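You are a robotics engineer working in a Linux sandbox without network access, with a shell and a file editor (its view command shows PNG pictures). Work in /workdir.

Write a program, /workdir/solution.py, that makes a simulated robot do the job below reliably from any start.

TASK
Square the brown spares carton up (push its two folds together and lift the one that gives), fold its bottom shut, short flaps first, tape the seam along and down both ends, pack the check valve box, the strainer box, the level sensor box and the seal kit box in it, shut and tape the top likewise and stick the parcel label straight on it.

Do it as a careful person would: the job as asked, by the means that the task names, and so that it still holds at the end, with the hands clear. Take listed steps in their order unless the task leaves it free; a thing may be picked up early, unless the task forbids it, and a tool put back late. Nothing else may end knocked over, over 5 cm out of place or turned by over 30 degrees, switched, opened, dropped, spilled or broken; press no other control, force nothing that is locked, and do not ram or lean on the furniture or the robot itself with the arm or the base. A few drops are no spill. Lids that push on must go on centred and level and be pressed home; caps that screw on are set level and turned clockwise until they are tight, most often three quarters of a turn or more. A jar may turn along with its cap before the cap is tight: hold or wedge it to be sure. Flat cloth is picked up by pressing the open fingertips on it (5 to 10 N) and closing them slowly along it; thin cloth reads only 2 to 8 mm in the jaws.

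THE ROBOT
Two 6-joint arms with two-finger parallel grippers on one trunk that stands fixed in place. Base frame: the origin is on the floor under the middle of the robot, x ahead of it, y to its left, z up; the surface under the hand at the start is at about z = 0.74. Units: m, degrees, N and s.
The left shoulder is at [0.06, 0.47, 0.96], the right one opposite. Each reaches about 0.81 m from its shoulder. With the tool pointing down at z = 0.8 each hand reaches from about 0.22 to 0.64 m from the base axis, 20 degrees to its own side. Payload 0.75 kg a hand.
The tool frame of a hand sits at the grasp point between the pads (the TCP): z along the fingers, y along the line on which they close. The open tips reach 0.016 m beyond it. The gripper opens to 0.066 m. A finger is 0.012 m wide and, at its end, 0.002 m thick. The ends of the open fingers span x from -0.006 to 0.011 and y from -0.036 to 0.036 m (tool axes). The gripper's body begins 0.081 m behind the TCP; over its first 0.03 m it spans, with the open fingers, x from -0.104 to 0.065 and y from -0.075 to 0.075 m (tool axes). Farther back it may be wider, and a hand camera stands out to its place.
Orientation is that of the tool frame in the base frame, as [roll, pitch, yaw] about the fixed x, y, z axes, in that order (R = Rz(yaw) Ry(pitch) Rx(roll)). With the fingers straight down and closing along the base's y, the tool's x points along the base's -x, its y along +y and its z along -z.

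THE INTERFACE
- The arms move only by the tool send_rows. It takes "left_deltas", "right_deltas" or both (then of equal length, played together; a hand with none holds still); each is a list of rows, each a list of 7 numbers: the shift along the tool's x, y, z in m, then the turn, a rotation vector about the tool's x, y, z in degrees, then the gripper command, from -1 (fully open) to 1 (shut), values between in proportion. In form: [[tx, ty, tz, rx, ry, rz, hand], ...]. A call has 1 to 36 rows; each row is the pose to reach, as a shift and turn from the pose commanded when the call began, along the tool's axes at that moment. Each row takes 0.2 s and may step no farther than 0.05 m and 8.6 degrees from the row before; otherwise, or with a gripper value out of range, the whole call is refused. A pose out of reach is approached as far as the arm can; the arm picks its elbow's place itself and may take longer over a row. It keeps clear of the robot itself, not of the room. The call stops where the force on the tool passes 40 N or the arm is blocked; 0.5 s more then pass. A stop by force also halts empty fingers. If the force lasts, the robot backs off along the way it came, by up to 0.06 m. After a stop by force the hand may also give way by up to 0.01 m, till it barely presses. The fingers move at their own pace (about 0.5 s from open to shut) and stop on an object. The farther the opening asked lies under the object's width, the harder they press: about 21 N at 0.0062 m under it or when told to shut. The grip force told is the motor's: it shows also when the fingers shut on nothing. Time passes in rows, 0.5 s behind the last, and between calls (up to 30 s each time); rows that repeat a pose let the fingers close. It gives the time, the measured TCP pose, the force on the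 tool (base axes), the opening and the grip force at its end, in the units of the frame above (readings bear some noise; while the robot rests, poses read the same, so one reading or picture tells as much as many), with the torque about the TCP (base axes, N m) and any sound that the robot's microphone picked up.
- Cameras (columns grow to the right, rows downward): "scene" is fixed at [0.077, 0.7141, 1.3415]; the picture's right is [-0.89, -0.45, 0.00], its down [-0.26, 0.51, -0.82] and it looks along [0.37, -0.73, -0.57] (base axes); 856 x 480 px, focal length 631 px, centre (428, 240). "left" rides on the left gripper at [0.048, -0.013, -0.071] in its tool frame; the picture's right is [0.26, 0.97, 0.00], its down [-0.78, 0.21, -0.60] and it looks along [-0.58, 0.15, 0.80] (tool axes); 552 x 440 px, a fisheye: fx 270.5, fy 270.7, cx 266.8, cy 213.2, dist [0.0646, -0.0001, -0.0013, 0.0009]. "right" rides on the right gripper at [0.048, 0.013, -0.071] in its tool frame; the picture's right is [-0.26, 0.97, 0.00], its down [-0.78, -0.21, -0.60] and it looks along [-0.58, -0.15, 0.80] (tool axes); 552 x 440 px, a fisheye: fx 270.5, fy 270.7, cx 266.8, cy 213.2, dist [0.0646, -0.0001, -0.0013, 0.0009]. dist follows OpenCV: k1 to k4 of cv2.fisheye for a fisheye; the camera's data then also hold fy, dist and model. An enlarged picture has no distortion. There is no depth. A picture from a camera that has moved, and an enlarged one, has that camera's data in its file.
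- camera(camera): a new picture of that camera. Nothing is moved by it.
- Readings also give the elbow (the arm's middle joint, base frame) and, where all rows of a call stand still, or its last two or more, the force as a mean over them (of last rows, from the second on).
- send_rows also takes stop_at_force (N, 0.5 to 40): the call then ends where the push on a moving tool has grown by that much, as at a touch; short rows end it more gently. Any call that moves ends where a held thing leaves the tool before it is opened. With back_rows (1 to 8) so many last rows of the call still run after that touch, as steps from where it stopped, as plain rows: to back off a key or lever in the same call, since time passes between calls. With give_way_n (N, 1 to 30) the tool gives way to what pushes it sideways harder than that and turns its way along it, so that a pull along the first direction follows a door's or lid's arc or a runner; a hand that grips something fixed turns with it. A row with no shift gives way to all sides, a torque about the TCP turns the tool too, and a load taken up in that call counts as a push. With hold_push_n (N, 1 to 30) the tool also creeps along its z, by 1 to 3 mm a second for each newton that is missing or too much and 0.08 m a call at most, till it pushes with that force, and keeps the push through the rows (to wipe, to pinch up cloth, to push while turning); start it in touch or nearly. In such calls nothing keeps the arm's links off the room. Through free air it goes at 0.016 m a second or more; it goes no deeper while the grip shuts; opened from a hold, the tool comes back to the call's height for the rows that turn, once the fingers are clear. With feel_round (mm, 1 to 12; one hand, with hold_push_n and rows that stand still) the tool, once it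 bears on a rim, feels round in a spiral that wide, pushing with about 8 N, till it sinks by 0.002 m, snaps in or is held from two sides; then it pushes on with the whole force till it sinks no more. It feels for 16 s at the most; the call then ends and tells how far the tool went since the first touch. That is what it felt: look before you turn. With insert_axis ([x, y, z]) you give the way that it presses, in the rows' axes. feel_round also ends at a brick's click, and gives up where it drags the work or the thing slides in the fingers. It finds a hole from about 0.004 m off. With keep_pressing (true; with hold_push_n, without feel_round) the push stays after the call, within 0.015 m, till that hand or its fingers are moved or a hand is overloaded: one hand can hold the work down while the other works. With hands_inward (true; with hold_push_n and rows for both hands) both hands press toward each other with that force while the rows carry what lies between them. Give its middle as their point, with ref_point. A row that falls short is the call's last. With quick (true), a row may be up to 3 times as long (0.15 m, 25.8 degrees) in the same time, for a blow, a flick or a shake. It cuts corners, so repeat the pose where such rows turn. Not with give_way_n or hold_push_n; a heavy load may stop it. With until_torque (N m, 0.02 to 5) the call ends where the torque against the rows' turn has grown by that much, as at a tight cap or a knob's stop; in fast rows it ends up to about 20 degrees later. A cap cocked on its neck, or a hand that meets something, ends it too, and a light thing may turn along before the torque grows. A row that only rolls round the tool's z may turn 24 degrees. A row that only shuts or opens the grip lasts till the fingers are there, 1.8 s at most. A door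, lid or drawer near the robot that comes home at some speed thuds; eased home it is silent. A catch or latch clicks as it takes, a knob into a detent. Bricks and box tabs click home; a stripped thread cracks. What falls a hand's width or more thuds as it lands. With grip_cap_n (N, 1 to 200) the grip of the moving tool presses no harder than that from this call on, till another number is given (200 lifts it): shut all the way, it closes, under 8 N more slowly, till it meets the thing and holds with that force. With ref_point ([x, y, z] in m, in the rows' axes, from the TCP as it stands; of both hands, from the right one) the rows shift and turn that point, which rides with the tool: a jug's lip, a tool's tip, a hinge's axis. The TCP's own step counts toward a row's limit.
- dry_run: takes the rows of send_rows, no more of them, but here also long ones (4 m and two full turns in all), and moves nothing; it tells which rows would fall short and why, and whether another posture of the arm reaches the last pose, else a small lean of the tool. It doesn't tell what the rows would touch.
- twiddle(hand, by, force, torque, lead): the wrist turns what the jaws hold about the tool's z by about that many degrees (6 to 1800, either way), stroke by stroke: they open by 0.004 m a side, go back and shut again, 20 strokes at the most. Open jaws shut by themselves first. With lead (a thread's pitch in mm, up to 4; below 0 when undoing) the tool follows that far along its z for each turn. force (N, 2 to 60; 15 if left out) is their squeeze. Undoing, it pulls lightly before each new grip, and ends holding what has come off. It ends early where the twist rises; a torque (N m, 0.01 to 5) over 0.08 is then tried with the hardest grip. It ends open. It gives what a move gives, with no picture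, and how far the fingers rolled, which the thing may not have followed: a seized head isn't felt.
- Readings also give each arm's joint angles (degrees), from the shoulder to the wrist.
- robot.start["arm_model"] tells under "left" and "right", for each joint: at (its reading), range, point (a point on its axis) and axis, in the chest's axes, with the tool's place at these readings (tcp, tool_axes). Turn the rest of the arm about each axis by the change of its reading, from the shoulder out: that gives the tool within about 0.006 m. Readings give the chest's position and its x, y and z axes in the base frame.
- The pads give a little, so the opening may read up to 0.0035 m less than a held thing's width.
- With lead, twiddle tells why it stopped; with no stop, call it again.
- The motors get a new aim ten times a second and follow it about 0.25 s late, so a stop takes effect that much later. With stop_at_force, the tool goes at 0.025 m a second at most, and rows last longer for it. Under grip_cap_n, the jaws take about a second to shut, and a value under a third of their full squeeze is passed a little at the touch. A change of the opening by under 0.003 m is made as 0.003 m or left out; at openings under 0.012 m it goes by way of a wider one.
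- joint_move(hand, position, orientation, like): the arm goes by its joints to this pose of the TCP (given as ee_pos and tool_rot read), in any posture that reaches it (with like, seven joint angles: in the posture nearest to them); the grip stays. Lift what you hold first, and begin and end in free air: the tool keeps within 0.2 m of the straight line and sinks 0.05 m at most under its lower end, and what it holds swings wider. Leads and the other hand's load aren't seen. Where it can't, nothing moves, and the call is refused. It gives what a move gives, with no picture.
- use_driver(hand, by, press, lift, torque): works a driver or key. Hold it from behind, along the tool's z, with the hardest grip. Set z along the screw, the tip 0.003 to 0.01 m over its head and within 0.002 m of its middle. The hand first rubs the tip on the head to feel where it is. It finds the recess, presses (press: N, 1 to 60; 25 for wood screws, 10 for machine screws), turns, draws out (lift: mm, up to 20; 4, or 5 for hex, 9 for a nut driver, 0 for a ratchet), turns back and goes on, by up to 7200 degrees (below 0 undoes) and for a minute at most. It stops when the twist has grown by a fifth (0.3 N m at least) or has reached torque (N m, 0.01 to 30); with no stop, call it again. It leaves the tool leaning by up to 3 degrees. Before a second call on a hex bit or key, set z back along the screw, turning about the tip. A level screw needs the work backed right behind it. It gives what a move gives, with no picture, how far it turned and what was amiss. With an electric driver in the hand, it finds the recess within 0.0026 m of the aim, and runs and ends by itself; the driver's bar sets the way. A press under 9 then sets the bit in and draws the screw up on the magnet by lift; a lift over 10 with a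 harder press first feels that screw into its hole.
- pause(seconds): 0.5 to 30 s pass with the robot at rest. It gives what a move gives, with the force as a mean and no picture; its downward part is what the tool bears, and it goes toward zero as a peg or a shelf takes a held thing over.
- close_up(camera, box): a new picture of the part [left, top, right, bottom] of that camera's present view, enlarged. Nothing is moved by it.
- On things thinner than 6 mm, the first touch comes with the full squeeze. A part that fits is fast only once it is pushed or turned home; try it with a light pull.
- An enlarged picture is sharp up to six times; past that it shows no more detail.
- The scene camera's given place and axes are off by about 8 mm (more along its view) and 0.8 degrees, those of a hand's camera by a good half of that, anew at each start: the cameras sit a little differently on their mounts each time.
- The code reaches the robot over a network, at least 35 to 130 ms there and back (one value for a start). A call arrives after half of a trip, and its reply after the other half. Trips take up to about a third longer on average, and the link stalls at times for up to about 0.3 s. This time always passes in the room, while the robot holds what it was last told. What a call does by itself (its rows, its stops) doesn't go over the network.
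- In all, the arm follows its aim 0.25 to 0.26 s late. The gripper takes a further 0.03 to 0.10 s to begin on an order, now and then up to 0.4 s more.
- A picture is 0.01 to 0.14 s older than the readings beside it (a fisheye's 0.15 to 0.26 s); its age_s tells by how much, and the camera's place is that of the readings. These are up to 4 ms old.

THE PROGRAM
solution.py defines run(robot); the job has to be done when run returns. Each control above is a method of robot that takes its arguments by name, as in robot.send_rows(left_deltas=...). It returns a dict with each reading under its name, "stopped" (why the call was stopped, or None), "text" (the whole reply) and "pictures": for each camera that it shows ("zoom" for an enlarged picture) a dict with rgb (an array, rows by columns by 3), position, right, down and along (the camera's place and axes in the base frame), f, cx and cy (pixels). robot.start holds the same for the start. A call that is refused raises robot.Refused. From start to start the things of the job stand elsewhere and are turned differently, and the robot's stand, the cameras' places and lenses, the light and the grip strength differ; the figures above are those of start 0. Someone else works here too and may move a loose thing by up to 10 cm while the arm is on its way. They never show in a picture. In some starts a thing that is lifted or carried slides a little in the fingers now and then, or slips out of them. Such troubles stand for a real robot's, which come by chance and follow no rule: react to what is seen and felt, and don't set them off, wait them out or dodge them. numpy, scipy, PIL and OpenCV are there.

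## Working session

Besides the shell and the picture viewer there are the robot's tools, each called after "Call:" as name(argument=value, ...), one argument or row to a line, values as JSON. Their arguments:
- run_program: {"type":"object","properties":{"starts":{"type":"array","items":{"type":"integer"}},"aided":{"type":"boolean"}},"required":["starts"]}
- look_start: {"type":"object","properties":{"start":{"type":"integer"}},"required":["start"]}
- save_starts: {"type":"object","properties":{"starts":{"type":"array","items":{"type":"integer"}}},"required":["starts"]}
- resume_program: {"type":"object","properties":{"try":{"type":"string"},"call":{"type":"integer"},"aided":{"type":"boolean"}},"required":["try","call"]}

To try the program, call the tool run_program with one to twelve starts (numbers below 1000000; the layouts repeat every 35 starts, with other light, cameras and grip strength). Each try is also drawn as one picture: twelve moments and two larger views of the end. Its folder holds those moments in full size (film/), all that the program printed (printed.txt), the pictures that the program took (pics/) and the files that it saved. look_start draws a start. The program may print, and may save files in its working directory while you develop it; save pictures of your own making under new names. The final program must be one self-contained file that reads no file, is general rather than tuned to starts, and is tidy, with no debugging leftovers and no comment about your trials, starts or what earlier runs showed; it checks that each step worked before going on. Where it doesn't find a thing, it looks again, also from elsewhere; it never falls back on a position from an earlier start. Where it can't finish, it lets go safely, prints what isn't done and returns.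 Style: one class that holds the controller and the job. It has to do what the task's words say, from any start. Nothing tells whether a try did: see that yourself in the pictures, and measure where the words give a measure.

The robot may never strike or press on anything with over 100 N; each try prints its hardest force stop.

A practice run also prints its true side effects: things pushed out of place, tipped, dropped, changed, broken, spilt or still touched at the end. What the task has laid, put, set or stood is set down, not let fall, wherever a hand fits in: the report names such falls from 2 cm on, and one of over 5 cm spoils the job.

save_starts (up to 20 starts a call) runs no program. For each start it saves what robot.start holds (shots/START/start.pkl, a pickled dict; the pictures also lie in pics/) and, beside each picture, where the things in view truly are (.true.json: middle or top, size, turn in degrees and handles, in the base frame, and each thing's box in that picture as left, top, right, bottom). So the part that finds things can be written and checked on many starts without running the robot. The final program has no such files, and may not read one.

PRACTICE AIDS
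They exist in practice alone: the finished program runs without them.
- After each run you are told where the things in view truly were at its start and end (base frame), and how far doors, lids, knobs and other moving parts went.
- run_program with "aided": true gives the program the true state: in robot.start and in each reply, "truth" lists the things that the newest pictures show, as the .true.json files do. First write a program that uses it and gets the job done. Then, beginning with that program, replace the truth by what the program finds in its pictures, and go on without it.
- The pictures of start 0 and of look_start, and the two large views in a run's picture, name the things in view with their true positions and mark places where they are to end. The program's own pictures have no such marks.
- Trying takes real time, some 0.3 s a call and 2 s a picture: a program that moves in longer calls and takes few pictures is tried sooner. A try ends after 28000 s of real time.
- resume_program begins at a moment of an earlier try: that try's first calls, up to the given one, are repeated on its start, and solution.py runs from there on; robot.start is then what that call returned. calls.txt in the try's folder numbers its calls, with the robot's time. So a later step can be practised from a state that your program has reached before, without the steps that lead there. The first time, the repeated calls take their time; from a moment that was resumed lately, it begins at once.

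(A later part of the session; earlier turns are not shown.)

View /workdir/runs/075_start198/film.png

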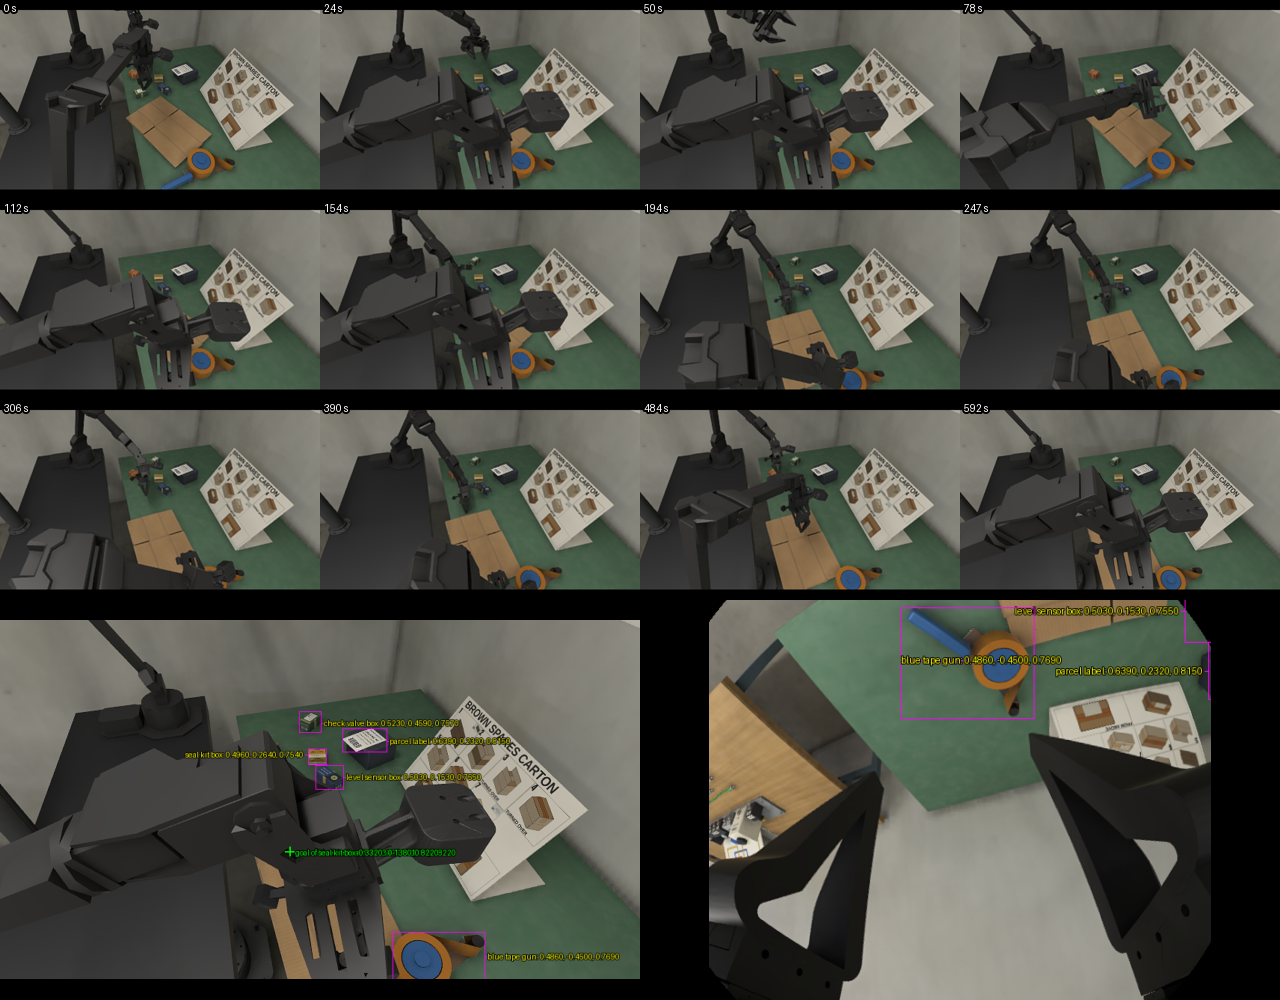

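```bash
cd /workdir; cat src/50_carton.py
```

```text
    # ---- squaring and turning the carton

    def slide_flat(self):
        """Slides the flat carton to its place under two fingertips, or under one where the left hand cannot help."""
        goal, spots = self.flat_place, {"left": 0.085, "right": -0.17}

        def finger(hand, z, share=0.0, tilt=30, swing=0):
            axes = leaning(tilt, OWN_END[hand] + SIDE[hand] * swing)
            place = (spots[hand], 0.03 * (len(spots) - 1), z)
            return blend(self.carton, goal, share) @ tool_at(place, axes, (0, 0, TIP))

        sliding = [(0.009, share) for share in np.linspace(0, 1, 5)]
        stations = [(0.1,), *sliding, (0.07, 1)]
        styles = [{"tilt": tilt, "swing": swing} for tilt in (25, 40, 52) for swing in (0, 35, -30)]
        ways = [[finger("left", *station, **style) @ roll for station in stations]
                for style in styles for roll in ROLLS]
        if self.easiest("left", ways, gap=0)[0] > 6 and np.linalg.norm((self.carton - goal)[:2, 3]) > 0.04:
            spots, middle = {"right": -0.075}, (-0.075, 0, 0)
            goal = shifted(self.carton, carry(goal, middle) - carry(self.carton, middle))
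        finger = self.line_up("carton", finger, stations, dict.fromkeys(spots, 0), styles)
        self.both(finger, [(0.025,)], spots)
        self.settle(*spots)
        self.both(finger, sliding[:1], spots, step=0.003, pushes=pressing(4))
        self.both(finger, sliding[1:], spots, step=0.007, twist=2)
        self.both(finger, [(0.02, 1), (0.07, 1)], spots, step=0.01, pushes=pressing(0))
        self.note("carton", goal)

    def square_up(self):
        """Pushes the folds together, lifts the right one and bends the tube past square so that it stays open."""
        table = dict.fromkeys(SIDE, 0.0)

        def left(x, z):
            return self.carton @ chisel("left", x, table["left"] + z)

        def arc(angle, reach, tilt=41, rise=0.0):
            x, z = -LONG / 2 - reach * cos(angle), 0.0035 + reach * sin(angle)
            return self.carton @ chisel("right", x, table["right"] + z + rise, tilt)

        def over(angles):
            return [self.carton @ heel(angle, table["right"]) for angle in angles]

        def tips():
            return [carry(inv(self.carton) @ self.where(hand), CHISEL[hand]) for hand in SIDE]

        def span():
            return np.linalg.norm(np.subtract(*tips()))

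        def approach():
            self.approach("left", [left(0.135, 0.12), left(0.107, 0), left(0.27, 0.15)], gap=0)
            lifting = [arc(angle, WIDE) for angle in np.linspace(first, 90, 4)]
            self.approach("right", [arc(first, 0.175, rise=0.11), *lifting, *over((90, 132))], gap=JAW)

        first = 2 if self.is_flat() else min(90, self.forms["carton"][1] - 4)
        self.close_in("carton", SIDE, approach)
        if first < 10 and apart(self.carton, self.flat_place) > 0.05:
            raise Trouble("the carton is not where there is room to square it")
        self.glide(left(0.13, 0.02), arc(first, 0.172, rise=0.012))
        self.settle(*SIDE)
        if first < 10:
            self.glide(left(0.13, -0.004), arc(0, 0.172, rise=-0.0075), step=0.003, rest=2, pushes=pressing(2))
            table = {hand: tip[2] for hand, tip in zip(SIDE, tips())}
            self.glide(left(0.13, 0.02), arc(first, 0.172, rise=0.012), step=0.006, pushes=pressing(0))
            self.settle(*(hand for hand in SIDE if self.adrift[hand]))
        wanted = rise = (0, 0.002, -0.0015, 0.001, 0.003)[self.tries % 5]
        for _ in range(3):
            self.glide(left(0.122, 0.001), arc(first, 0.164, rise=rise), step=0.005, pushes={"left": -UP})
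            self.glide(left(0.106, 0.001), arc(first, 0.14, rise=rise), step=0.004)
            miss = carry(inv(self.carton) @ arc(first, 0.147, rise=wanted), CHISEL["right"])[2] - tips()[1][2]
            if abs(miss) < 0.001 or first > 10:
                break
            rise += 0.8 * miss
        shut = span()
        angles = np.arange(first, max(first, 34) + 1, 2)
        self.glide(right=[arc(angle, 0.135 + angle / 6000, rise=rise) for angle in angles])
        if first < 10 and span() > shut - 0.009:
            self.glide(right=[arc(20, 0.148), arc(first, 0.148), arc(first, 0.17)], step=0.006)
            raise Trouble("the carton's folds did not give")
        self.glide(right=[arc(angle, 0.143 if angle < 61 else 0.146) for angle in np.linspace(max(first, 36), 90, 14)])
        self.glide(right=arc(90, 0.147, 5))
        self.glide(right=over([90]), step=0.003, twist=2)
        self.expect_carton(self.carton, lying("bottom"), [lying("bottom", 55), lying("bottom", 25), (flat_shape,)])
        self.glide(left=[left(0.135, 0.004), left(0.16, 0.1), left(0.27, 0.15)], step=0.015, pushes=pressing(0))
        bend = [tool for angle, tool in zip(range(92, 141, 4), over(range(92, 141, 4)))
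                if angle < 133 or stretch("right", tool) < 0.585]
        self.glide(right=bend, step=0.01, rest=2)
        self.call("pause", seconds=8)
        self.glide(right=bend[::-1] + over([90]), step=0.01)
        self.back_off("right", UP * 0.045)

    def check_hold(self):
        if np.linalg.norm(np.subtract(*(carry(self.where(hand), (0, 0, TIP)) for hand in SIDE))) < LONG - 0.012:
            raise Trouble("the carton slipped from between the hands")

    def lay_down(self):
        """Squeezes the end walls between both hands, and rolls the carton till its open end faces the robot."""
        self.flaps("bottom")
        goal, (across, height) = self.bench @ pose((0, -0.035, 0)), AXLE
        level, lift = WIDE / 2 + across + 0.002, np.hypot(height, WIDE / 2 + across) + 0.02

        def tip(hand, out, z, share=0.0, toward=0):
            axis = blend(self.carton @ pose((0, across, 0)), goal, share)
            return shifted(axis, UP * z) @ spindle(hand, out, 90 * share, toward)

        def squeeze(frame, force):
            return {hand: -SIDE[hand] * force * frame[:3, 0] for hand in SIDE}

        held = END - 0.002
        turning = [(held, lift, share) for share in np.linspace(0, 1, 7)]
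        stations = [(0.15, height + 0.03), (0.14, height), *turning, (held, level, 1), (0.15, level, 1)]
        styles = [{"toward": way} for way in (0, -20, 20)]
        tip = self.line_up("carton", tip, stations, {"left": 0, "right": JAW}, styles)
        self.mishaps["carton"] = [lying("top")]
        self.both(tip, stations[1:2])
        self.settle(*SIDE)
        self.both(tip, [(END + 0.004, height)], step=0.005)
        self.both(tip, [(held, height)], step=0.001, pushes=squeeze(self.carton, 6))
        self.both(tip, turning[:1], step=0.008)
        self.check_hold()
        self.both(tip, turning[1:], step=0.01, twist=5, pushes=squeeze(goal, 6))
        self.check_hold()
        self.both(tip, [(held, level, 1)], step=0.008)
        self.both(tip, [(END + 0.004, level, 1)], step=0.001, pushes=squeeze(goal, 0))
        self.expect_carton(goal, lying("top"), [self.forms["carton"]])
        self.both(tip, stations[-1:], step=0.008)

    def stand_up(self, side):
        """Pinches the upper flap of the lying carton, swings that end up and sets the carton down on the bench.

        It is kept clear of the robot's plate. Near the feeder it is swung higher, and turned on till it hangs plumb.
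        """
        if self.forms["carton"][0] is not tube_shape:
            raise Trouble("the carton does not lie on its side")
        if self.tries > 1:
            with suppress(Trouble):
                self.fetch_carton()
        far = from_left(self.carton) > 0.66
        near = self.clearance(self.bench, outline(0, END, HALF_TUBE), ("label",)) < 0.015
        along, out, first, plumb = 0.06 if far else 0.025, HALF_TUBE - 0.018, 25, near * (11 if side == "top" else 4)

        def pinch(hand, roll=first, rise=None, back=0.0, tilt=35):
            _, shear, foot = self.forms["carton"]
            start = self.carton @ pose((along - WIDE * cos(shear), out, 0))
            share, height = 0, WIDE * sin(shear) + 0.016
            if rise is not None:
                share, height = (roll / 90) ** 1.5, (foot + out) * sin(roll) + WIDE * cos(roll) + rise
            spot = blend(start, self.bench @ pose((along, -WIDE / 2, 0)), share)
            spot[0, 3] = max(spot[0, 3], (0.23 + 0.13 * sin(roll)) * (rise is not None))
            return spot @ tool_at(UP * height, rx(roll - 90 + plumb * share) @ leaning(tilt, 0, "over"), (0, 0, back))

        swing = [(roll, 0.03 + 0.085 * near) for roll in np.linspace(first, 90, 8)]
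        stations = [(first, None, 0.09), (), *swing, (90, 0), (90, 0, 0.08)]
        styles = [{"tilt": tilt + 8 * far} for tilt in (35, 42, 25)]
        pinch = self.line_up("carton", pinch, stations, {"left": JAW}, styles)
        self.glide(left=pinch("left", first, None, 0.045))
        self.settle("left")
        self.glide(left=pinch("left"), step=0.008)
        self.jaws(left=0)
        self.mishaps["carton"] = [standing(side)]
        self.glide(left=[pinch("left", *station) for station in swing], step=0.01, twist=4)
        landing = [pinch("left", *swing[-1]), pinch("left", 90, 0.003)]
        for inward in (0, 0.02):
            self.glide(left=[shifted(tool, inward * self.bench[:3, 1]) for tool in landing], step=0.004, rest=2)
            if self.lag("left") < 0.025:
                break
        self.jaws(left=0.03)
        self.expect_carton(self.bench, standing(side), [self.forms["carton"]])
        self.glide(left=self.aimed("left") @ pose((0, 0, -0.08)), step=0.012)

    def fetch_carton(self):
        """Drags the carton back to its place by a flap, if it has strayed."""
        goal = self.bench if self.side_up() else self.flat_place

        def pinch(hand, back, way=0.0, flap=1, tilt=30):
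            if self.side_up():
                _, shut, _, *angles = self.forms["carton"]
                edge = pose((0, flap * 0.073, shut - 0.0025), rx(flap * angles[flap < 0])) @ pose(UP * (FLAP - 0.018))
            else:
                shear = self.forms["carton"][1]
                edge = pose((-WIDE * cos(shear), HALF_TUBE - 0.018, WIDE * sin(shear) + 0.016), rx(-65))
            grip = tool_at((SIDE[hand] * 0.03, 0, 0), leaning(tilt, OWN_END[hand], "over"), (0, 0, back))
            return blend(self.carton, goal, way) @ edge @ grip

        for _ in range(3):
            flaps = [s for s, angle in zip((1, -1), self.forms["carton"][3:] or [0]) if angle < 30]
            if not flaps or apart(self.carton, goal) < (0.03 if self.tries else 0.06):
                return
            hand = min(SIDE, key=lambda hand: np.linalg.norm(self.carton[:3, 3] - SHOULDER[hand]))
            moving = [(0, way) for way in np.linspace(0, 1, 5)]
            styles = [{"flap": flap, "tilt": tilt} for tilt in (30, 45, 10) for flap in flaps]
            grip = self.line_up("carton", pinch, [(0.08,), *moving, (0.07, 1)], {hand: JAW}, styles)
            self.both(grip, [(0.04,)], [hand])
            self.settle(hand)
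            self.both(grip, [(0,)], [hand], step=0.008)
            self.jaws(**{hand: 0})
            self.both(grip, moving, [hand], step=0.008, twist=2.5)
            self.settle(hand, within=0.003)
            self.jaws(**{hand: 0.04})
            self.both(grip, [(0.07, 1)], [hand], step=0.012)
            self.note("carton", goal)
            self.inspect("carton", *SIDE)

    # ---- flaps

    def splay_long_flaps(self):
        """Bends both long top flaps outward, to make room for a hand."""
        self.fetch_carton()
        hinge = SHUT["top"] - 0.0025

        def finger(hand, angle, off=0.004, out=0.056):
            s = SIDE[hand]
            place = (0, s * (0.073 + out * sin(angle) - off * cos(angle)), hinge + out * cos(angle) + off * sin(angle))
            return self.carton @ tool_at(place, leaning(36, OWN_END[hand], "under"), (0, 0, TIP))

        bend = [(angle,) for angle in range(0, 76, 5)]
        finger = self.line_up("carton", finger, [(0, 0.02, 0.13), *bend[::3]], dict.fromkeys(SIDE, 0))
        self.both(finger, [(0, 0.02)], step=0.012)
        self.settle(*SIDE)
        self.both(finger, bend[:4], step=0.005, pushes=pressing(3))
        self.both(finger, bend[4:], step=0.008)
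        self.call("pause", seconds=10)
        self.both(finger, [*bend[:3:-2], (15, 0.015, 0.07), (5, 0.02, 0.13)], pushes=pressing(0))
        uneven = [standing("top", -10, -55), standing("top", -55, -10)]
        self.expect_carton(self.carton, standing("top", -42, -42), uneven)

    def fold_short_flaps(self, side):
        """Bends both short flaps far in, so that they stay about level when let go."""
        self.fetch_carton()
        hinge = SHUT[side] - 0.006

        def straddle(hand, angle, off=0.002):
            axes = leaning(np.interp(angle, (0, 60, 100, 150), (50, 45, 33, 20)), OWN_END[hand])
            out = np.interp(angle, (20, 60), (0.06, 0.045))
            x, z = LONG / 2 - out * sin(angle) + off * cos(angle), hinge + out * cos(angle) + off * sin(angle)
            return self.carton @ tool_at((SIDE[hand] * x, 0, z), axes, (0, 0.034 * np.sign(axes[2, 1]), TIP))

        bend = [(angle,) for angle in range(2, 147, 4)]
        straddle = self.line_up("carton", straddle, [(0, 0.05), *bend[::4]], dict.fromkeys(SIDE, JAW))
        self.both(straddle, [(0, 0.015)])
        self.settle(*SIDE)
        self.both(straddle, bend[:18])
        pushes = {hand: -2 * UP + 1.5 * s * self.carton[:3, 0] for hand, s in SIDE.items()}
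        self.both(straddle, bend[18:], pushes=pushes)
        self.settle(*SIDE)
        self.call("pause", seconds=28)
        self.trim = {hand: np.zeros(6) for hand in SIDE}
        self.both(straddle, [*bend[:12:-3], (40, 0.035)], pushes=pressing(0))
        form = self.forms["carton"]
        self.expect_carton(self.carton, (*form[:5], 86), [(*form[:5], 45), form])

    def fold_long_flaps(self, side, goal):
        """Pinches and folds both long flaps, takes the carton to the goal and holds them down with the left hand."""
        self.fetch_carton()
        shut, last = SHUT[side], 71

        def pinch(hand, share, back=0.0, way=0.0, rise=0.0, tilt=60):
            first = self.forms["carton"][3 + (hand == "right")]
            first += np.clip(-33 - first, 0, 13) * (hand == "left")
            angle = first + (last - first) * share
            return blend(self.carton, goal, way) @ flap_grip(hand, shut + rise, angle, back, tilt)

        def gives(stations):
            with suppress(Trouble):
                self.both(pinch, stations, twist=5)
                return self.lag(*SIDE) < 0.02

        folding = [(share, 0, 0, -0.002) for share in np.linspace(0, 1, 16)]
        moving = [(1, 0, way, 0) for way in np.linspace(0, 1, 5)]
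        styles = [{"tilt": tilt} for tilt in (60, 68, 52, 76, 44)]
        pinch = self.line_up("carton", pinch, [(0, 0.08), *folding[::3], *moving], {"left": JAW, "right": 0.05}, styles)
        self.settle(*SIDE)
        self.both(pinch, [(0,)], step=0.01)
        self.settle(*SIDE)
        self.jaws(0, 0)
        self.mishaps["carton"] = [standing(side, *pair, 85) for pair in ((-5, -5), (30, 30), (35, 5), (5, 35))]
        for stations in (folding[:7], folding[7:10], folding[10:12], folding[12:]):
            if not gives(stations):
                slack = np.interp(-5, (np.mean(self.forms["carton"][3:5]), last), (0, 1))
                gives([(share,) for share in np.linspace(max(stations[0][0], slack), slack, 6)])
                self.jaws(0.04, 0.04)
                self.both(pinch, [(slack, 0.08)], step=0.012)
                self.note("carton", self.carton, self.mishaps["carton"][0])
                raise Trouble("the long flaps jam")
        self.both(pinch, moving, step=0.008, twist=3)
        self.settle(*SIDE, within=0.003)
        self.note("carton", goal)
        self.blocks["carton"] = [block(goal, (-END, -0.08, 0), (END, 0.08, shut + 0.055))]
        self.mishaps["carton"] = [standing(side, 50, 50, 88)]
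        self.call("pause", seconds=10)
        eased = np.interp(41, (self.forms["carton"][3], last), (0, 1))
        with suppress(Trouble):
            self.glide(left=[pinch("left", share, 0, 1) for share in np.linspace(0.97, eased, 6)], twist=5)
        self.jaws(left=0.025)
        self.glide(left=pinch("left", eased, 0.06, 1), step=0.015)
        self.straddle_seam(side)
        self.jaws(right=0.012)
        self.glide(right=[pinch("right", 0.95, 0.05, 1), pinch("right", 0.95, 0.09, 1, 0.04)], step=0.012)
        self.press_seam(side)

    def clamp(self, side, y, z):
        return self.carton @ tool_at((0.07, y, SHUT[side] + z), leaning(45, 0, "under"), (0.006, 0, TIP))

    def straddle_seam(self, side):
        """Sets one fingertip of the left hand on each long flap."""
        clamp = partial(self.clamp, side)
        self.approach("left", [clamp(0.012, 0.085), clamp(0, 0)], gap=JAW)
        self.glide(left=clamp(0.012, 0.055))
        self.settle("left")
        self.glide(left=[clamp(0.012, 0.038), clamp(0.005, 0.027), clamp(0, 0.017)], step=0.006, rest=2,
                   gaps={"left": [JAW, JAW, 0.055]}, pushes=pressing(6))

    def press_seam(self, side):
        self.glide(left=self.clamp(side, 0, 0), step=0.004, rest=2, gaps={"left": [0.055, 0.046]}, pushes=pressing(17))
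        self.expect_carton(self.carton, standing(side, 90, 90, 90), [standing(side, 50, 50, 88)])
```

```bash
cd /workdir; sed -n 60,229p runs/075_start198/calls.txt | cut -c1-150
```

```text
60 137.5 s send_rows
61 140.6 s send_rows
62 142.0 s send_rows
63 143.0 s send_rows
64 144.9 s send_rows
65 147.3 s send_rows
66 149.4 s send_rows
67 153.5 s send_rows
68 157.6 s send_rows
69 157.7 s camera
70 157.8 s camera
71 159.7 s send_rows
72 160.8 s send_rows
73 162.8 s send_rows
74 168.3 s send_rows
75 170.5 s send_rows
76 172.1 s send_rows
77 174.0 s send_rows
78 174.1 s camera
79 174.2 s camera
80 176.3 s send_rows
81 177.3 s send_rows
82 180.1 s send_rows
83 181.9 s send_rows
84 183.8 s send_rows
85 185.8 s send_rows
86 187.6 s send_rows
87 189.7 s send_rows
88 193.9 s send_rows
89 197.5 s send_rows
90 199.6 s send_rows
91 202.2 s send_rows
92 206.7 s send_rows
93 212.7 s send_rows
94 221.3 s pause
95 227.3 s send_rows
96 229.0 s send_rows
97 232.2 s send_rows
98 232.3 s camera
99 234.6 s send_rows
100 234.7 s camera
101 239.2 s send_rows
102 242.1 s send_rows
103 242.2 s camera
104 242.3 s camera
105 244.6 s send_rows
106 247.4 s send_rows
107 249.0 s send_rows
108 250.9 s send_rows
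109 252.9 s send_rows
110 257.1 s send_rows
111 260.8 s send_rows
112 262.8 s send_rows
113 265.4 s send_rows
114 269.9 s send_rows
115 275.9 s send_rows
116 284.5 s pause
117 290.6 s send_rows
118 292.2 s send_rows
119 295.5 s send_rows
120 295.6 s camera
121 297.9 s send_rows
122 298.0 s camera
123 302.5 s send_rows
124 305.8 s send_rows
125 305.9 s camera
126 306.0 s camera
127 308.3 s send_rows
128 311.1 s send_rows
129 312.8 s send_rows
130 314.6 s send_rows
131 316.6 s send_rows
132 320.9 s send_rows
133 324.5 s send_rows
134 326.5 s send_rows
135 329.2 s send_rows
136 333.6 s send_rows
137 339.6 s send_rows
138 348.2 s pause
139 354.3 s send_rows
140 355.9 s send_rows
141 359.2 s send_rows
142 359.3 s camera
143 361.6 s send_rows
144 361.7 s camera
145 366.2 s send_rows
146 369.1 s send_rows
147 369.2 s camera
148 369.3 s camera
149 374.0 s send_rows
150 375.0 s send_rows
151 377.1 s send_rows
152 378.7 s send_rows
153 380.9 s send_rows
154 382.6 s send_rows
155 384.4 s send_rows
156 384.5 s camera
157 384.7 s camera
158 386.7 s send_rows
159 389.6 s send_rows
160 391.2 s send_rows
161 393.1 s send_rows
162 395.1 s send_rows
163 399.3 s send_rows
164 402.9 s send_rows
165 405.0 s send_rows
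166 407.6 s send_rows
167 412.0 s send_rows
168 418.1 s send_rows
169 426.7 s pause
170 432.7 s send_rows
171 434.4 s send_rows
172 437.6 s send_rows
173 437.7 s camera
174 440.2 s send_rows
175 440.3 s camera
176 444.8 s send_rows
177 448.1 s send_rows
178 448.2 s camera
179 448.3 s camera
180 450.6 s send_rows
181 453.5 s send_rows
182 455.1 s send_rows
183 456.9 s send_rows
184 459.0 s send_rows
185 460.8 s send_rows
186 462.8 s send_rows
187 464.7 s send_rows
188 466.7 s send_rows
189 470.9 s send_rows
190 474.6 s send_rows
191 476.6 s send_rows
192 479.2 s send_rows
193 483.7 s send_rows
194 489.7 s send_rows
195 498.4 s pause
196 504.4 s send_rows
197 506.0 s send_rows
198 509.3 s send_rows
199 509.4 s camera
200 511.9 s send_rows
201 512.0 s camera
202 517.6 s send_rows
203 520.5 s send_rows
204 520.6 s camera
205 520.8 s camera
206 523.0 s send_rows
207 525.9 s send_rows
208 527.5 s send_rows
209 529.7 s send_rows
210 531.8 s send_rows
211 533.6 s send_rows
212 535.6 s send_rows
213 539.9 s send_rows
214 543.5 s send_rows
215 545.5 s send_rows
216 548.2 s send_rows
217 552.6 s send_rows
218 558.6 s send_rows
219 567.2 s pause
220 573.3 s send_rows
221 574.9 s send_rows
222 578.2 s send_rows
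223 578.3 s camera
224 580.8 s send_rows
225 580.9 s camera
226 583.2 s send_rows
227 585.0 s send_rows
228 589.7 s send_rows
229 592.3 s send_rows
```

```bash
cd /workdir; cat src/70_job.py; cat src/45_plan.py; cat pm
```

```text
    # ---- the job

    def side_up(self):
        shape, *values = self.forms["carton"]
        return min(SHUT, key=lambda side: abs(SHUT[side] - values[0])) if shape is standing_shape else None

    def flaps(self, side):
        """How far the near, the far and the short flaps of a side were last seen to be folded in."""
        if self.side_up() != side:
            raise Trouble(f"the carton does not stand with its {side} up")
        return self.forms["carton"][3:]

    def is_flat(self):
        shape, *values = self.forms["carton"]
        return shape is flat_shape or shape is tube_shape and values[0] < 14

    def open_tube(self):
        if self.is_flat():
            self.note("carton", self.carton, (flat_shape,))
            self.plan_places()
            self.clear_boxes()
            for _ in range(2):
                if apart(self.carton, self.flat_place) > 0.01:
                    self.slide_flat()
        self.square_up()

    def is_square(self):
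        self.inspect("carton", *SIDE)
        return self.forms["carton"][0] is tube_shape and 82 - 2 * self.tries < self.forms["carton"][1] < 104

    def stand_tube_up(self):
        if self.tries and not self.is_square():
            self.open_tube()
            if not self.is_square():
                raise Trouble("the carton does not stay square")
        self.stand_up("bottom")

    def stands(self, side):
        self.inspect("carton", *SIDE)
        return self.side_up() == side

    def shorts_are_in(self, side):
        self.inspect("carton", *SIDE)
        return self.flaps(side)[2] > 76

    def shut_and_tape(self, side):
        longs = self.flaps(side)[:2]
        if self.tries:
            self.retrieve_gun()
        if self.tries and max(longs) < 30:
            self.fold_short_flaps(side)
        if min(longs) < 80:
            self.fold_long_flaps(side, self.tape_places[side])
        else:
            self.straddle_seam(side)
            self.press_seam(side)
        self.inspect("carton", "right")
        if min(self.flaps(side)[:2]) < 80:
            raise Trouble("the long flaps are not held down")
        self.take_gun()
        self.tape_seam(side)
        self.put_gun()

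    def is_wide_open(self):
        self.inspect("carton", *SIDE)
        return max(self.flaps("top")[:2]) < -28

    def pack_boxes(self):
        self.fetch_carton()
        self.park("right")
        for name in BOXES:
            if name in self.things:
                self.pack(name)

    def is_packed(self):
        """Looks for the boxes in the carton, and on the table for any that may not be there."""
        views = self.inspect("carton", *SIDE)
        doubtful = [name for name in BOXES if name in self.things or not self.in_carton(name, views)]
        around = self.overview(SIDE) if doubtful else []
        for name in doubtful:
            if not self.recognise(name, around, anywhere=True) and self.in_carton(name, views):
                self.things.pop(name, None)
                self.blocks.pop(name, None)
        return not self.things.keys() & BOXES

    def steps(self):
        """What each step is for, how it is done and how it is checked."""

        def closing(side):
            return [(f"fold the {side}'s short flaps", partial(self.fold_short_flaps, side),
                     partial(self.shorts_are_in, side)),
                    (f"shut and tape the {side}", partial(self.shut_and_tape, side), partial(self.is_taped, side))]

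        return [("find the things", self.survey, lambda: "unknown" not in self.blocks),
                ("square the carton up", self.open_tube, self.is_square),
                ("stand it bottom up", self.stand_tube_up, partial(self.stands, "bottom")),
                *closing("bottom"),
                ("put the tape gun aside", self.retrieve_gun, self.gun_is_back),
                ("lay the carton on its side", self.lay_down, partial(self.stands, None)),
                ("stand it upright", partial(self.stand_up, "top"), partial(self.stands, "top")),
                ("open it wide", self.splay_long_flaps, self.is_wide_open),
                ("pack the boxes", self.pack_boxes, self.is_packed),
                *closing("top"),
                ("stick the label on", self.stick_label, self.is_labelled),
                ("put the tape gun back", self.retrieve_gun, self.gun_is_back)]

    def let_go(self):
        """After a trouble: takes the hands clear, and sets down what they still hold."""
        for hand in ("right", "left"):
            name = self.holding[hand]
            if name in MODELS and self.opening(hand) < 0.008:
                self.note(name, on_table(*place_of(self.where(hand) @ inv(self.held[hand])), MODELS[name][1]))
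                self.unload(hand)
                self.may_have_toppled(name)
            with suppress(*self.faults):
                if not self.holding[hand] and self.gap[hand] < 0.01:
                    self.jaws(**{hand: min(JAW, self.opening(hand) + 0.012)})
                self.withdraw(hand)
        for hand, put in (("right", self.put_gun), ("left", self.put_box)):
            with suppress(*self.faults):
                if self.holding[hand] in MODELS:
                    put()

    def attempt(self, step, check):
        """Does a step till it is seen to have worked, and tells whether it did."""
        for self.tries in range(TRIES):
            for action in (step, check):
                try:
                    if action() and action is check:
                        return True
                except self.faults as trouble:
                    print(f"Trouble: {trouble}.")
                    self.let_go()
        return False

    def work(self):
        steps = self.steps()
        while steps and self.attempt(*steps[0][1:]):
            print(f"Done: {steps.pop(0)[0]}.")
        if steps:
            self.let_go()
        for hand in SIDE:
            with suppress(*self.faults):
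                self.park(hand)
        for flaw in self.flaws:
            print(f"Not as asked: {flaw}.")
        if steps:
            print(f"Not done: {', '.join(step[0] for step in steps)}.")
    # ---- where to work

    def clearance(self, frame, points, names):
        return distances([one for name in names for one in self.blocks[name]], carry(frame, points)).min()

    def inside(self, points):
        """How far points are from the table's edges."""
        return -distances([self.tabletop], points).max()

    def plan_places(self):
        """Chooses where the carton is squared, where it is folded and packed, and where it is taped."""
        fixed, start = ("label", "leaflet", "gun"), self.carton
        edge = 0.4 - self.inside(vec(0.4, -0.2, TABLE)[None])
        sheet, upright = outline(-0.26, 0.11, 0.125, 0.01), outline(-0.115, 0.115, 0.09)
        squaring = np.vstack([
            sweep("left", [chisel("left", x, z) for x, z in ((0.11, 0), (0.135, 0), (0.16, 0.1), (0.27, 0.15))]),
            sweep("right", [chisel("right", x, 0) for x in (-0.25, -0.28)]),
            *(outline(0, 0.11 + 1.1 * z, 0.125, z) for z in (0.03, 0.055, 0.08))])
        turning = np.vstack([sweep(hand, [pose((0, -0.035, 0.1)) @ spindle(hand, out, 90) for out in (END, 0.15)])
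                             for hand in SIDE])
        at_first = min(0.012, self.clearance(start, sheet, fixed))

        def lack(have, need, scale=0.01):
            return (max(0, need - have) / scale) ** 2

        def flat_cost(frame):
            cost = lack(self.clearance(frame, sheet, fixed), 0.02) + lack(self.clearance(frame, squaring, fixed), 0.02)
            cost += lack(0.61, from_left(frame, (0.11, 0, 0))) + lack(0.57, stretch("right", frame @ heel(135)))
            cost += lack(carry(frame, [(0.11, 0.048, 0), (-0.26, 0.048, 0)])[:, 0].min(), edge + 0.03)
            cost += lack(self.clearance(blend(start, frame, 0.5), sheet, fixed), at_first, 0.005)
            return cost + (np.linalg.norm(frame[:2, 3] - (0.38, -0.1)) / 0.1) ** 2 + ((yaw_of(frame) - 92) / 15) ** 2

        def bench_cost(frame):
            cost = lack(self.clearance(frame, upright, fixed), 0.02) + lack(self.clearance(frame, turning, fixed), 0.02)
            cost += lack(0.605, from_left(frame)) + lack(frame[0, 3], edge + 0.07)
            cost += lack(0.565, stretch("right", frame @ flap_grip("right", SHUT["top"], -42, 0.08, 70)))
            return cost + (np.linalg.norm(frame[:2, 3] - (0.37, -0.06)) / 0.1) ** 2 + ((yaw_of(frame) - 100) / 10) ** 2

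        places = [on_table(x, y, yaw) for x in np.arange(0.3, 0.47, 0.015) for y in np.arange(-0.2, 0.04, 0.015)
                  for yaw in (78, 86, 93, 100, 107)]
        self.flat_place, self.bench = min(places, key=flat_cost), min(places, key=bench_cost)
        if flat_cost(start) < flat_cost(self.flat_place) + 0.5:
            self.flat_place = start
        out = np.clip(edge + 0.11, 0.385, 0.41)
        self.tape_places = {"bottom": on_table(out, -0.205, 126), "top": on_table(out, -0.22, 130)}

    def work_area(self):
        """What has to be free of boxes for the carton and the hands."""
        areas = [(blend(self.carton, self.flat_place, share), (-0.26, -0.13), (0.13, 0.13)) for share in (0.3, 0.6)]
        areas += [(self.flat_place, (-0.26, -0.13), (0.18, 0.13)), (self.flat_place, (0, -0.05), (0.27, 0.05)),
                  (self.bench, (-0.13, -0.125), (0.15, 0.125)), (self.bench, (0, -0.05), (0.24, 0.05)),
                  (self.tape_places["bottom"], (-0.15, -0.11), (0.15, 0.1))]
        return [block(frame, (*low, -1), (*high, 1)) for frame, low, high in areas]

    def free_spot(self, name):
        """A place for a box that is off the work area, clear of other things and easy to reach."""
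        size = self.size(name)
        others = self.obstacles((name, "table", "stand"))
        area, ring = self.work_area(), outline(-size[0] / 2, size[0] / 2, size[1] / 2)
        fingers = outline(-0.02, 0.02, size[1] / 2 + 0.02)

        def cost(frame):
            points = carry(frame, ring)
            margins = (distances(area, points).min() - 0.01, distances(others, points).min() - 0.03,
                       distances(others, carry(frame, fingers)).min() - 0.025,
                       self.inside(points) - 0.03)
            return (np.minimum(margins, 0) ** 2).sum() / 0.01 ** 2 + ((from_left(frame) - 0.46) / 0.1) ** 2

        spots = [on_table(x, y, heading(SHOULDER["left"][:2] - (x, y)) + 25)
                 for x in np.arange(0.26, 0.63, 0.02) for y in np.arange(0.06, 0.6, 0.02)]
        return min(spots, key=cost)

#!/usr/bin/env python3
# pm RUN cols scale n...  montage of the program's pictures by call number -> tmp/m.png
import sys,glob,os,cv2,numpy as np
def files(run):
    C=[int(l.split()[0]) for l in open(f'/workdir/runs/{run}/calls.txt') if l.split()[-1] in('camera','close_up') and l.split()[0].isdigit()]
    P=sorted((f for f in glob.glob(f'/workdir/runs/{run}/pics/*.png') if not os.path.basename(f).startswith('000')),key=lambda f:int(os.path.basename(f).split('_')[0]))
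    return dict(zip(C[-len(P):],P))
if __name__=='__main__':
    run,cols,scale=sys.argv[1],int(sys.argv[2]),float(sys.argv[3]); F=files(run); ims=[]
    for a in sys.argv[4:]:
        if '_' in a: F=files(a); continue
        a=str(min(F,key=lambda n:abs(n-int(a)-.1))); im=cv2.imread(F[int(a)]); w=int(640*scale); h=int(w*.62); k=min(w/im.shape[1],h/im.shape[0]) if im.shape[1]>700 else w/im.shape[1]
        im=cv2.resize(im,None,fx=k,fy=k,interpolation=cv2.INTER_AREA); im=np.uint8(255*(im/255)**.75); cv2.putText(im,a,(3,16),0,.55,(0,255,255),2); ims.append(im)
    H=max(i.shape[0] for i in ims); W=max(i.shape[1] for i in ims); ims=[cv2.copyMakeBorder(i,0,H-i.shape[0],0,W-i.shape[1],0) for i in ims]; ims+=[ims[0]*0]*(-len(ims)%cols)
    cv2.imwrite('/workdir/tmp/m.png',np.vstack([np.hstack(ims[i:i+cols]) for i in range(0,len(ims),cols)]))
```

```bash
cd /workdir; ./pm 075_start198 4 0.62 69 70 78 79 98 100 103 104 120 122 125 126 147 148 156 157; ls runs/075_start198 runs/075_start198/film
```

```text
runs/075_start198:
calls.txt
film
film.png
pics
printed.txt
solution.py

runs/075_start198/film:
00_0s.png
01_24s.png
02_50s.png
03_78s.png
04_112s.png
05_154s.png
06_194s.png
07_247s.png
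08_306s.png
09_390s.png
10_484s.png
11_592s.png
```

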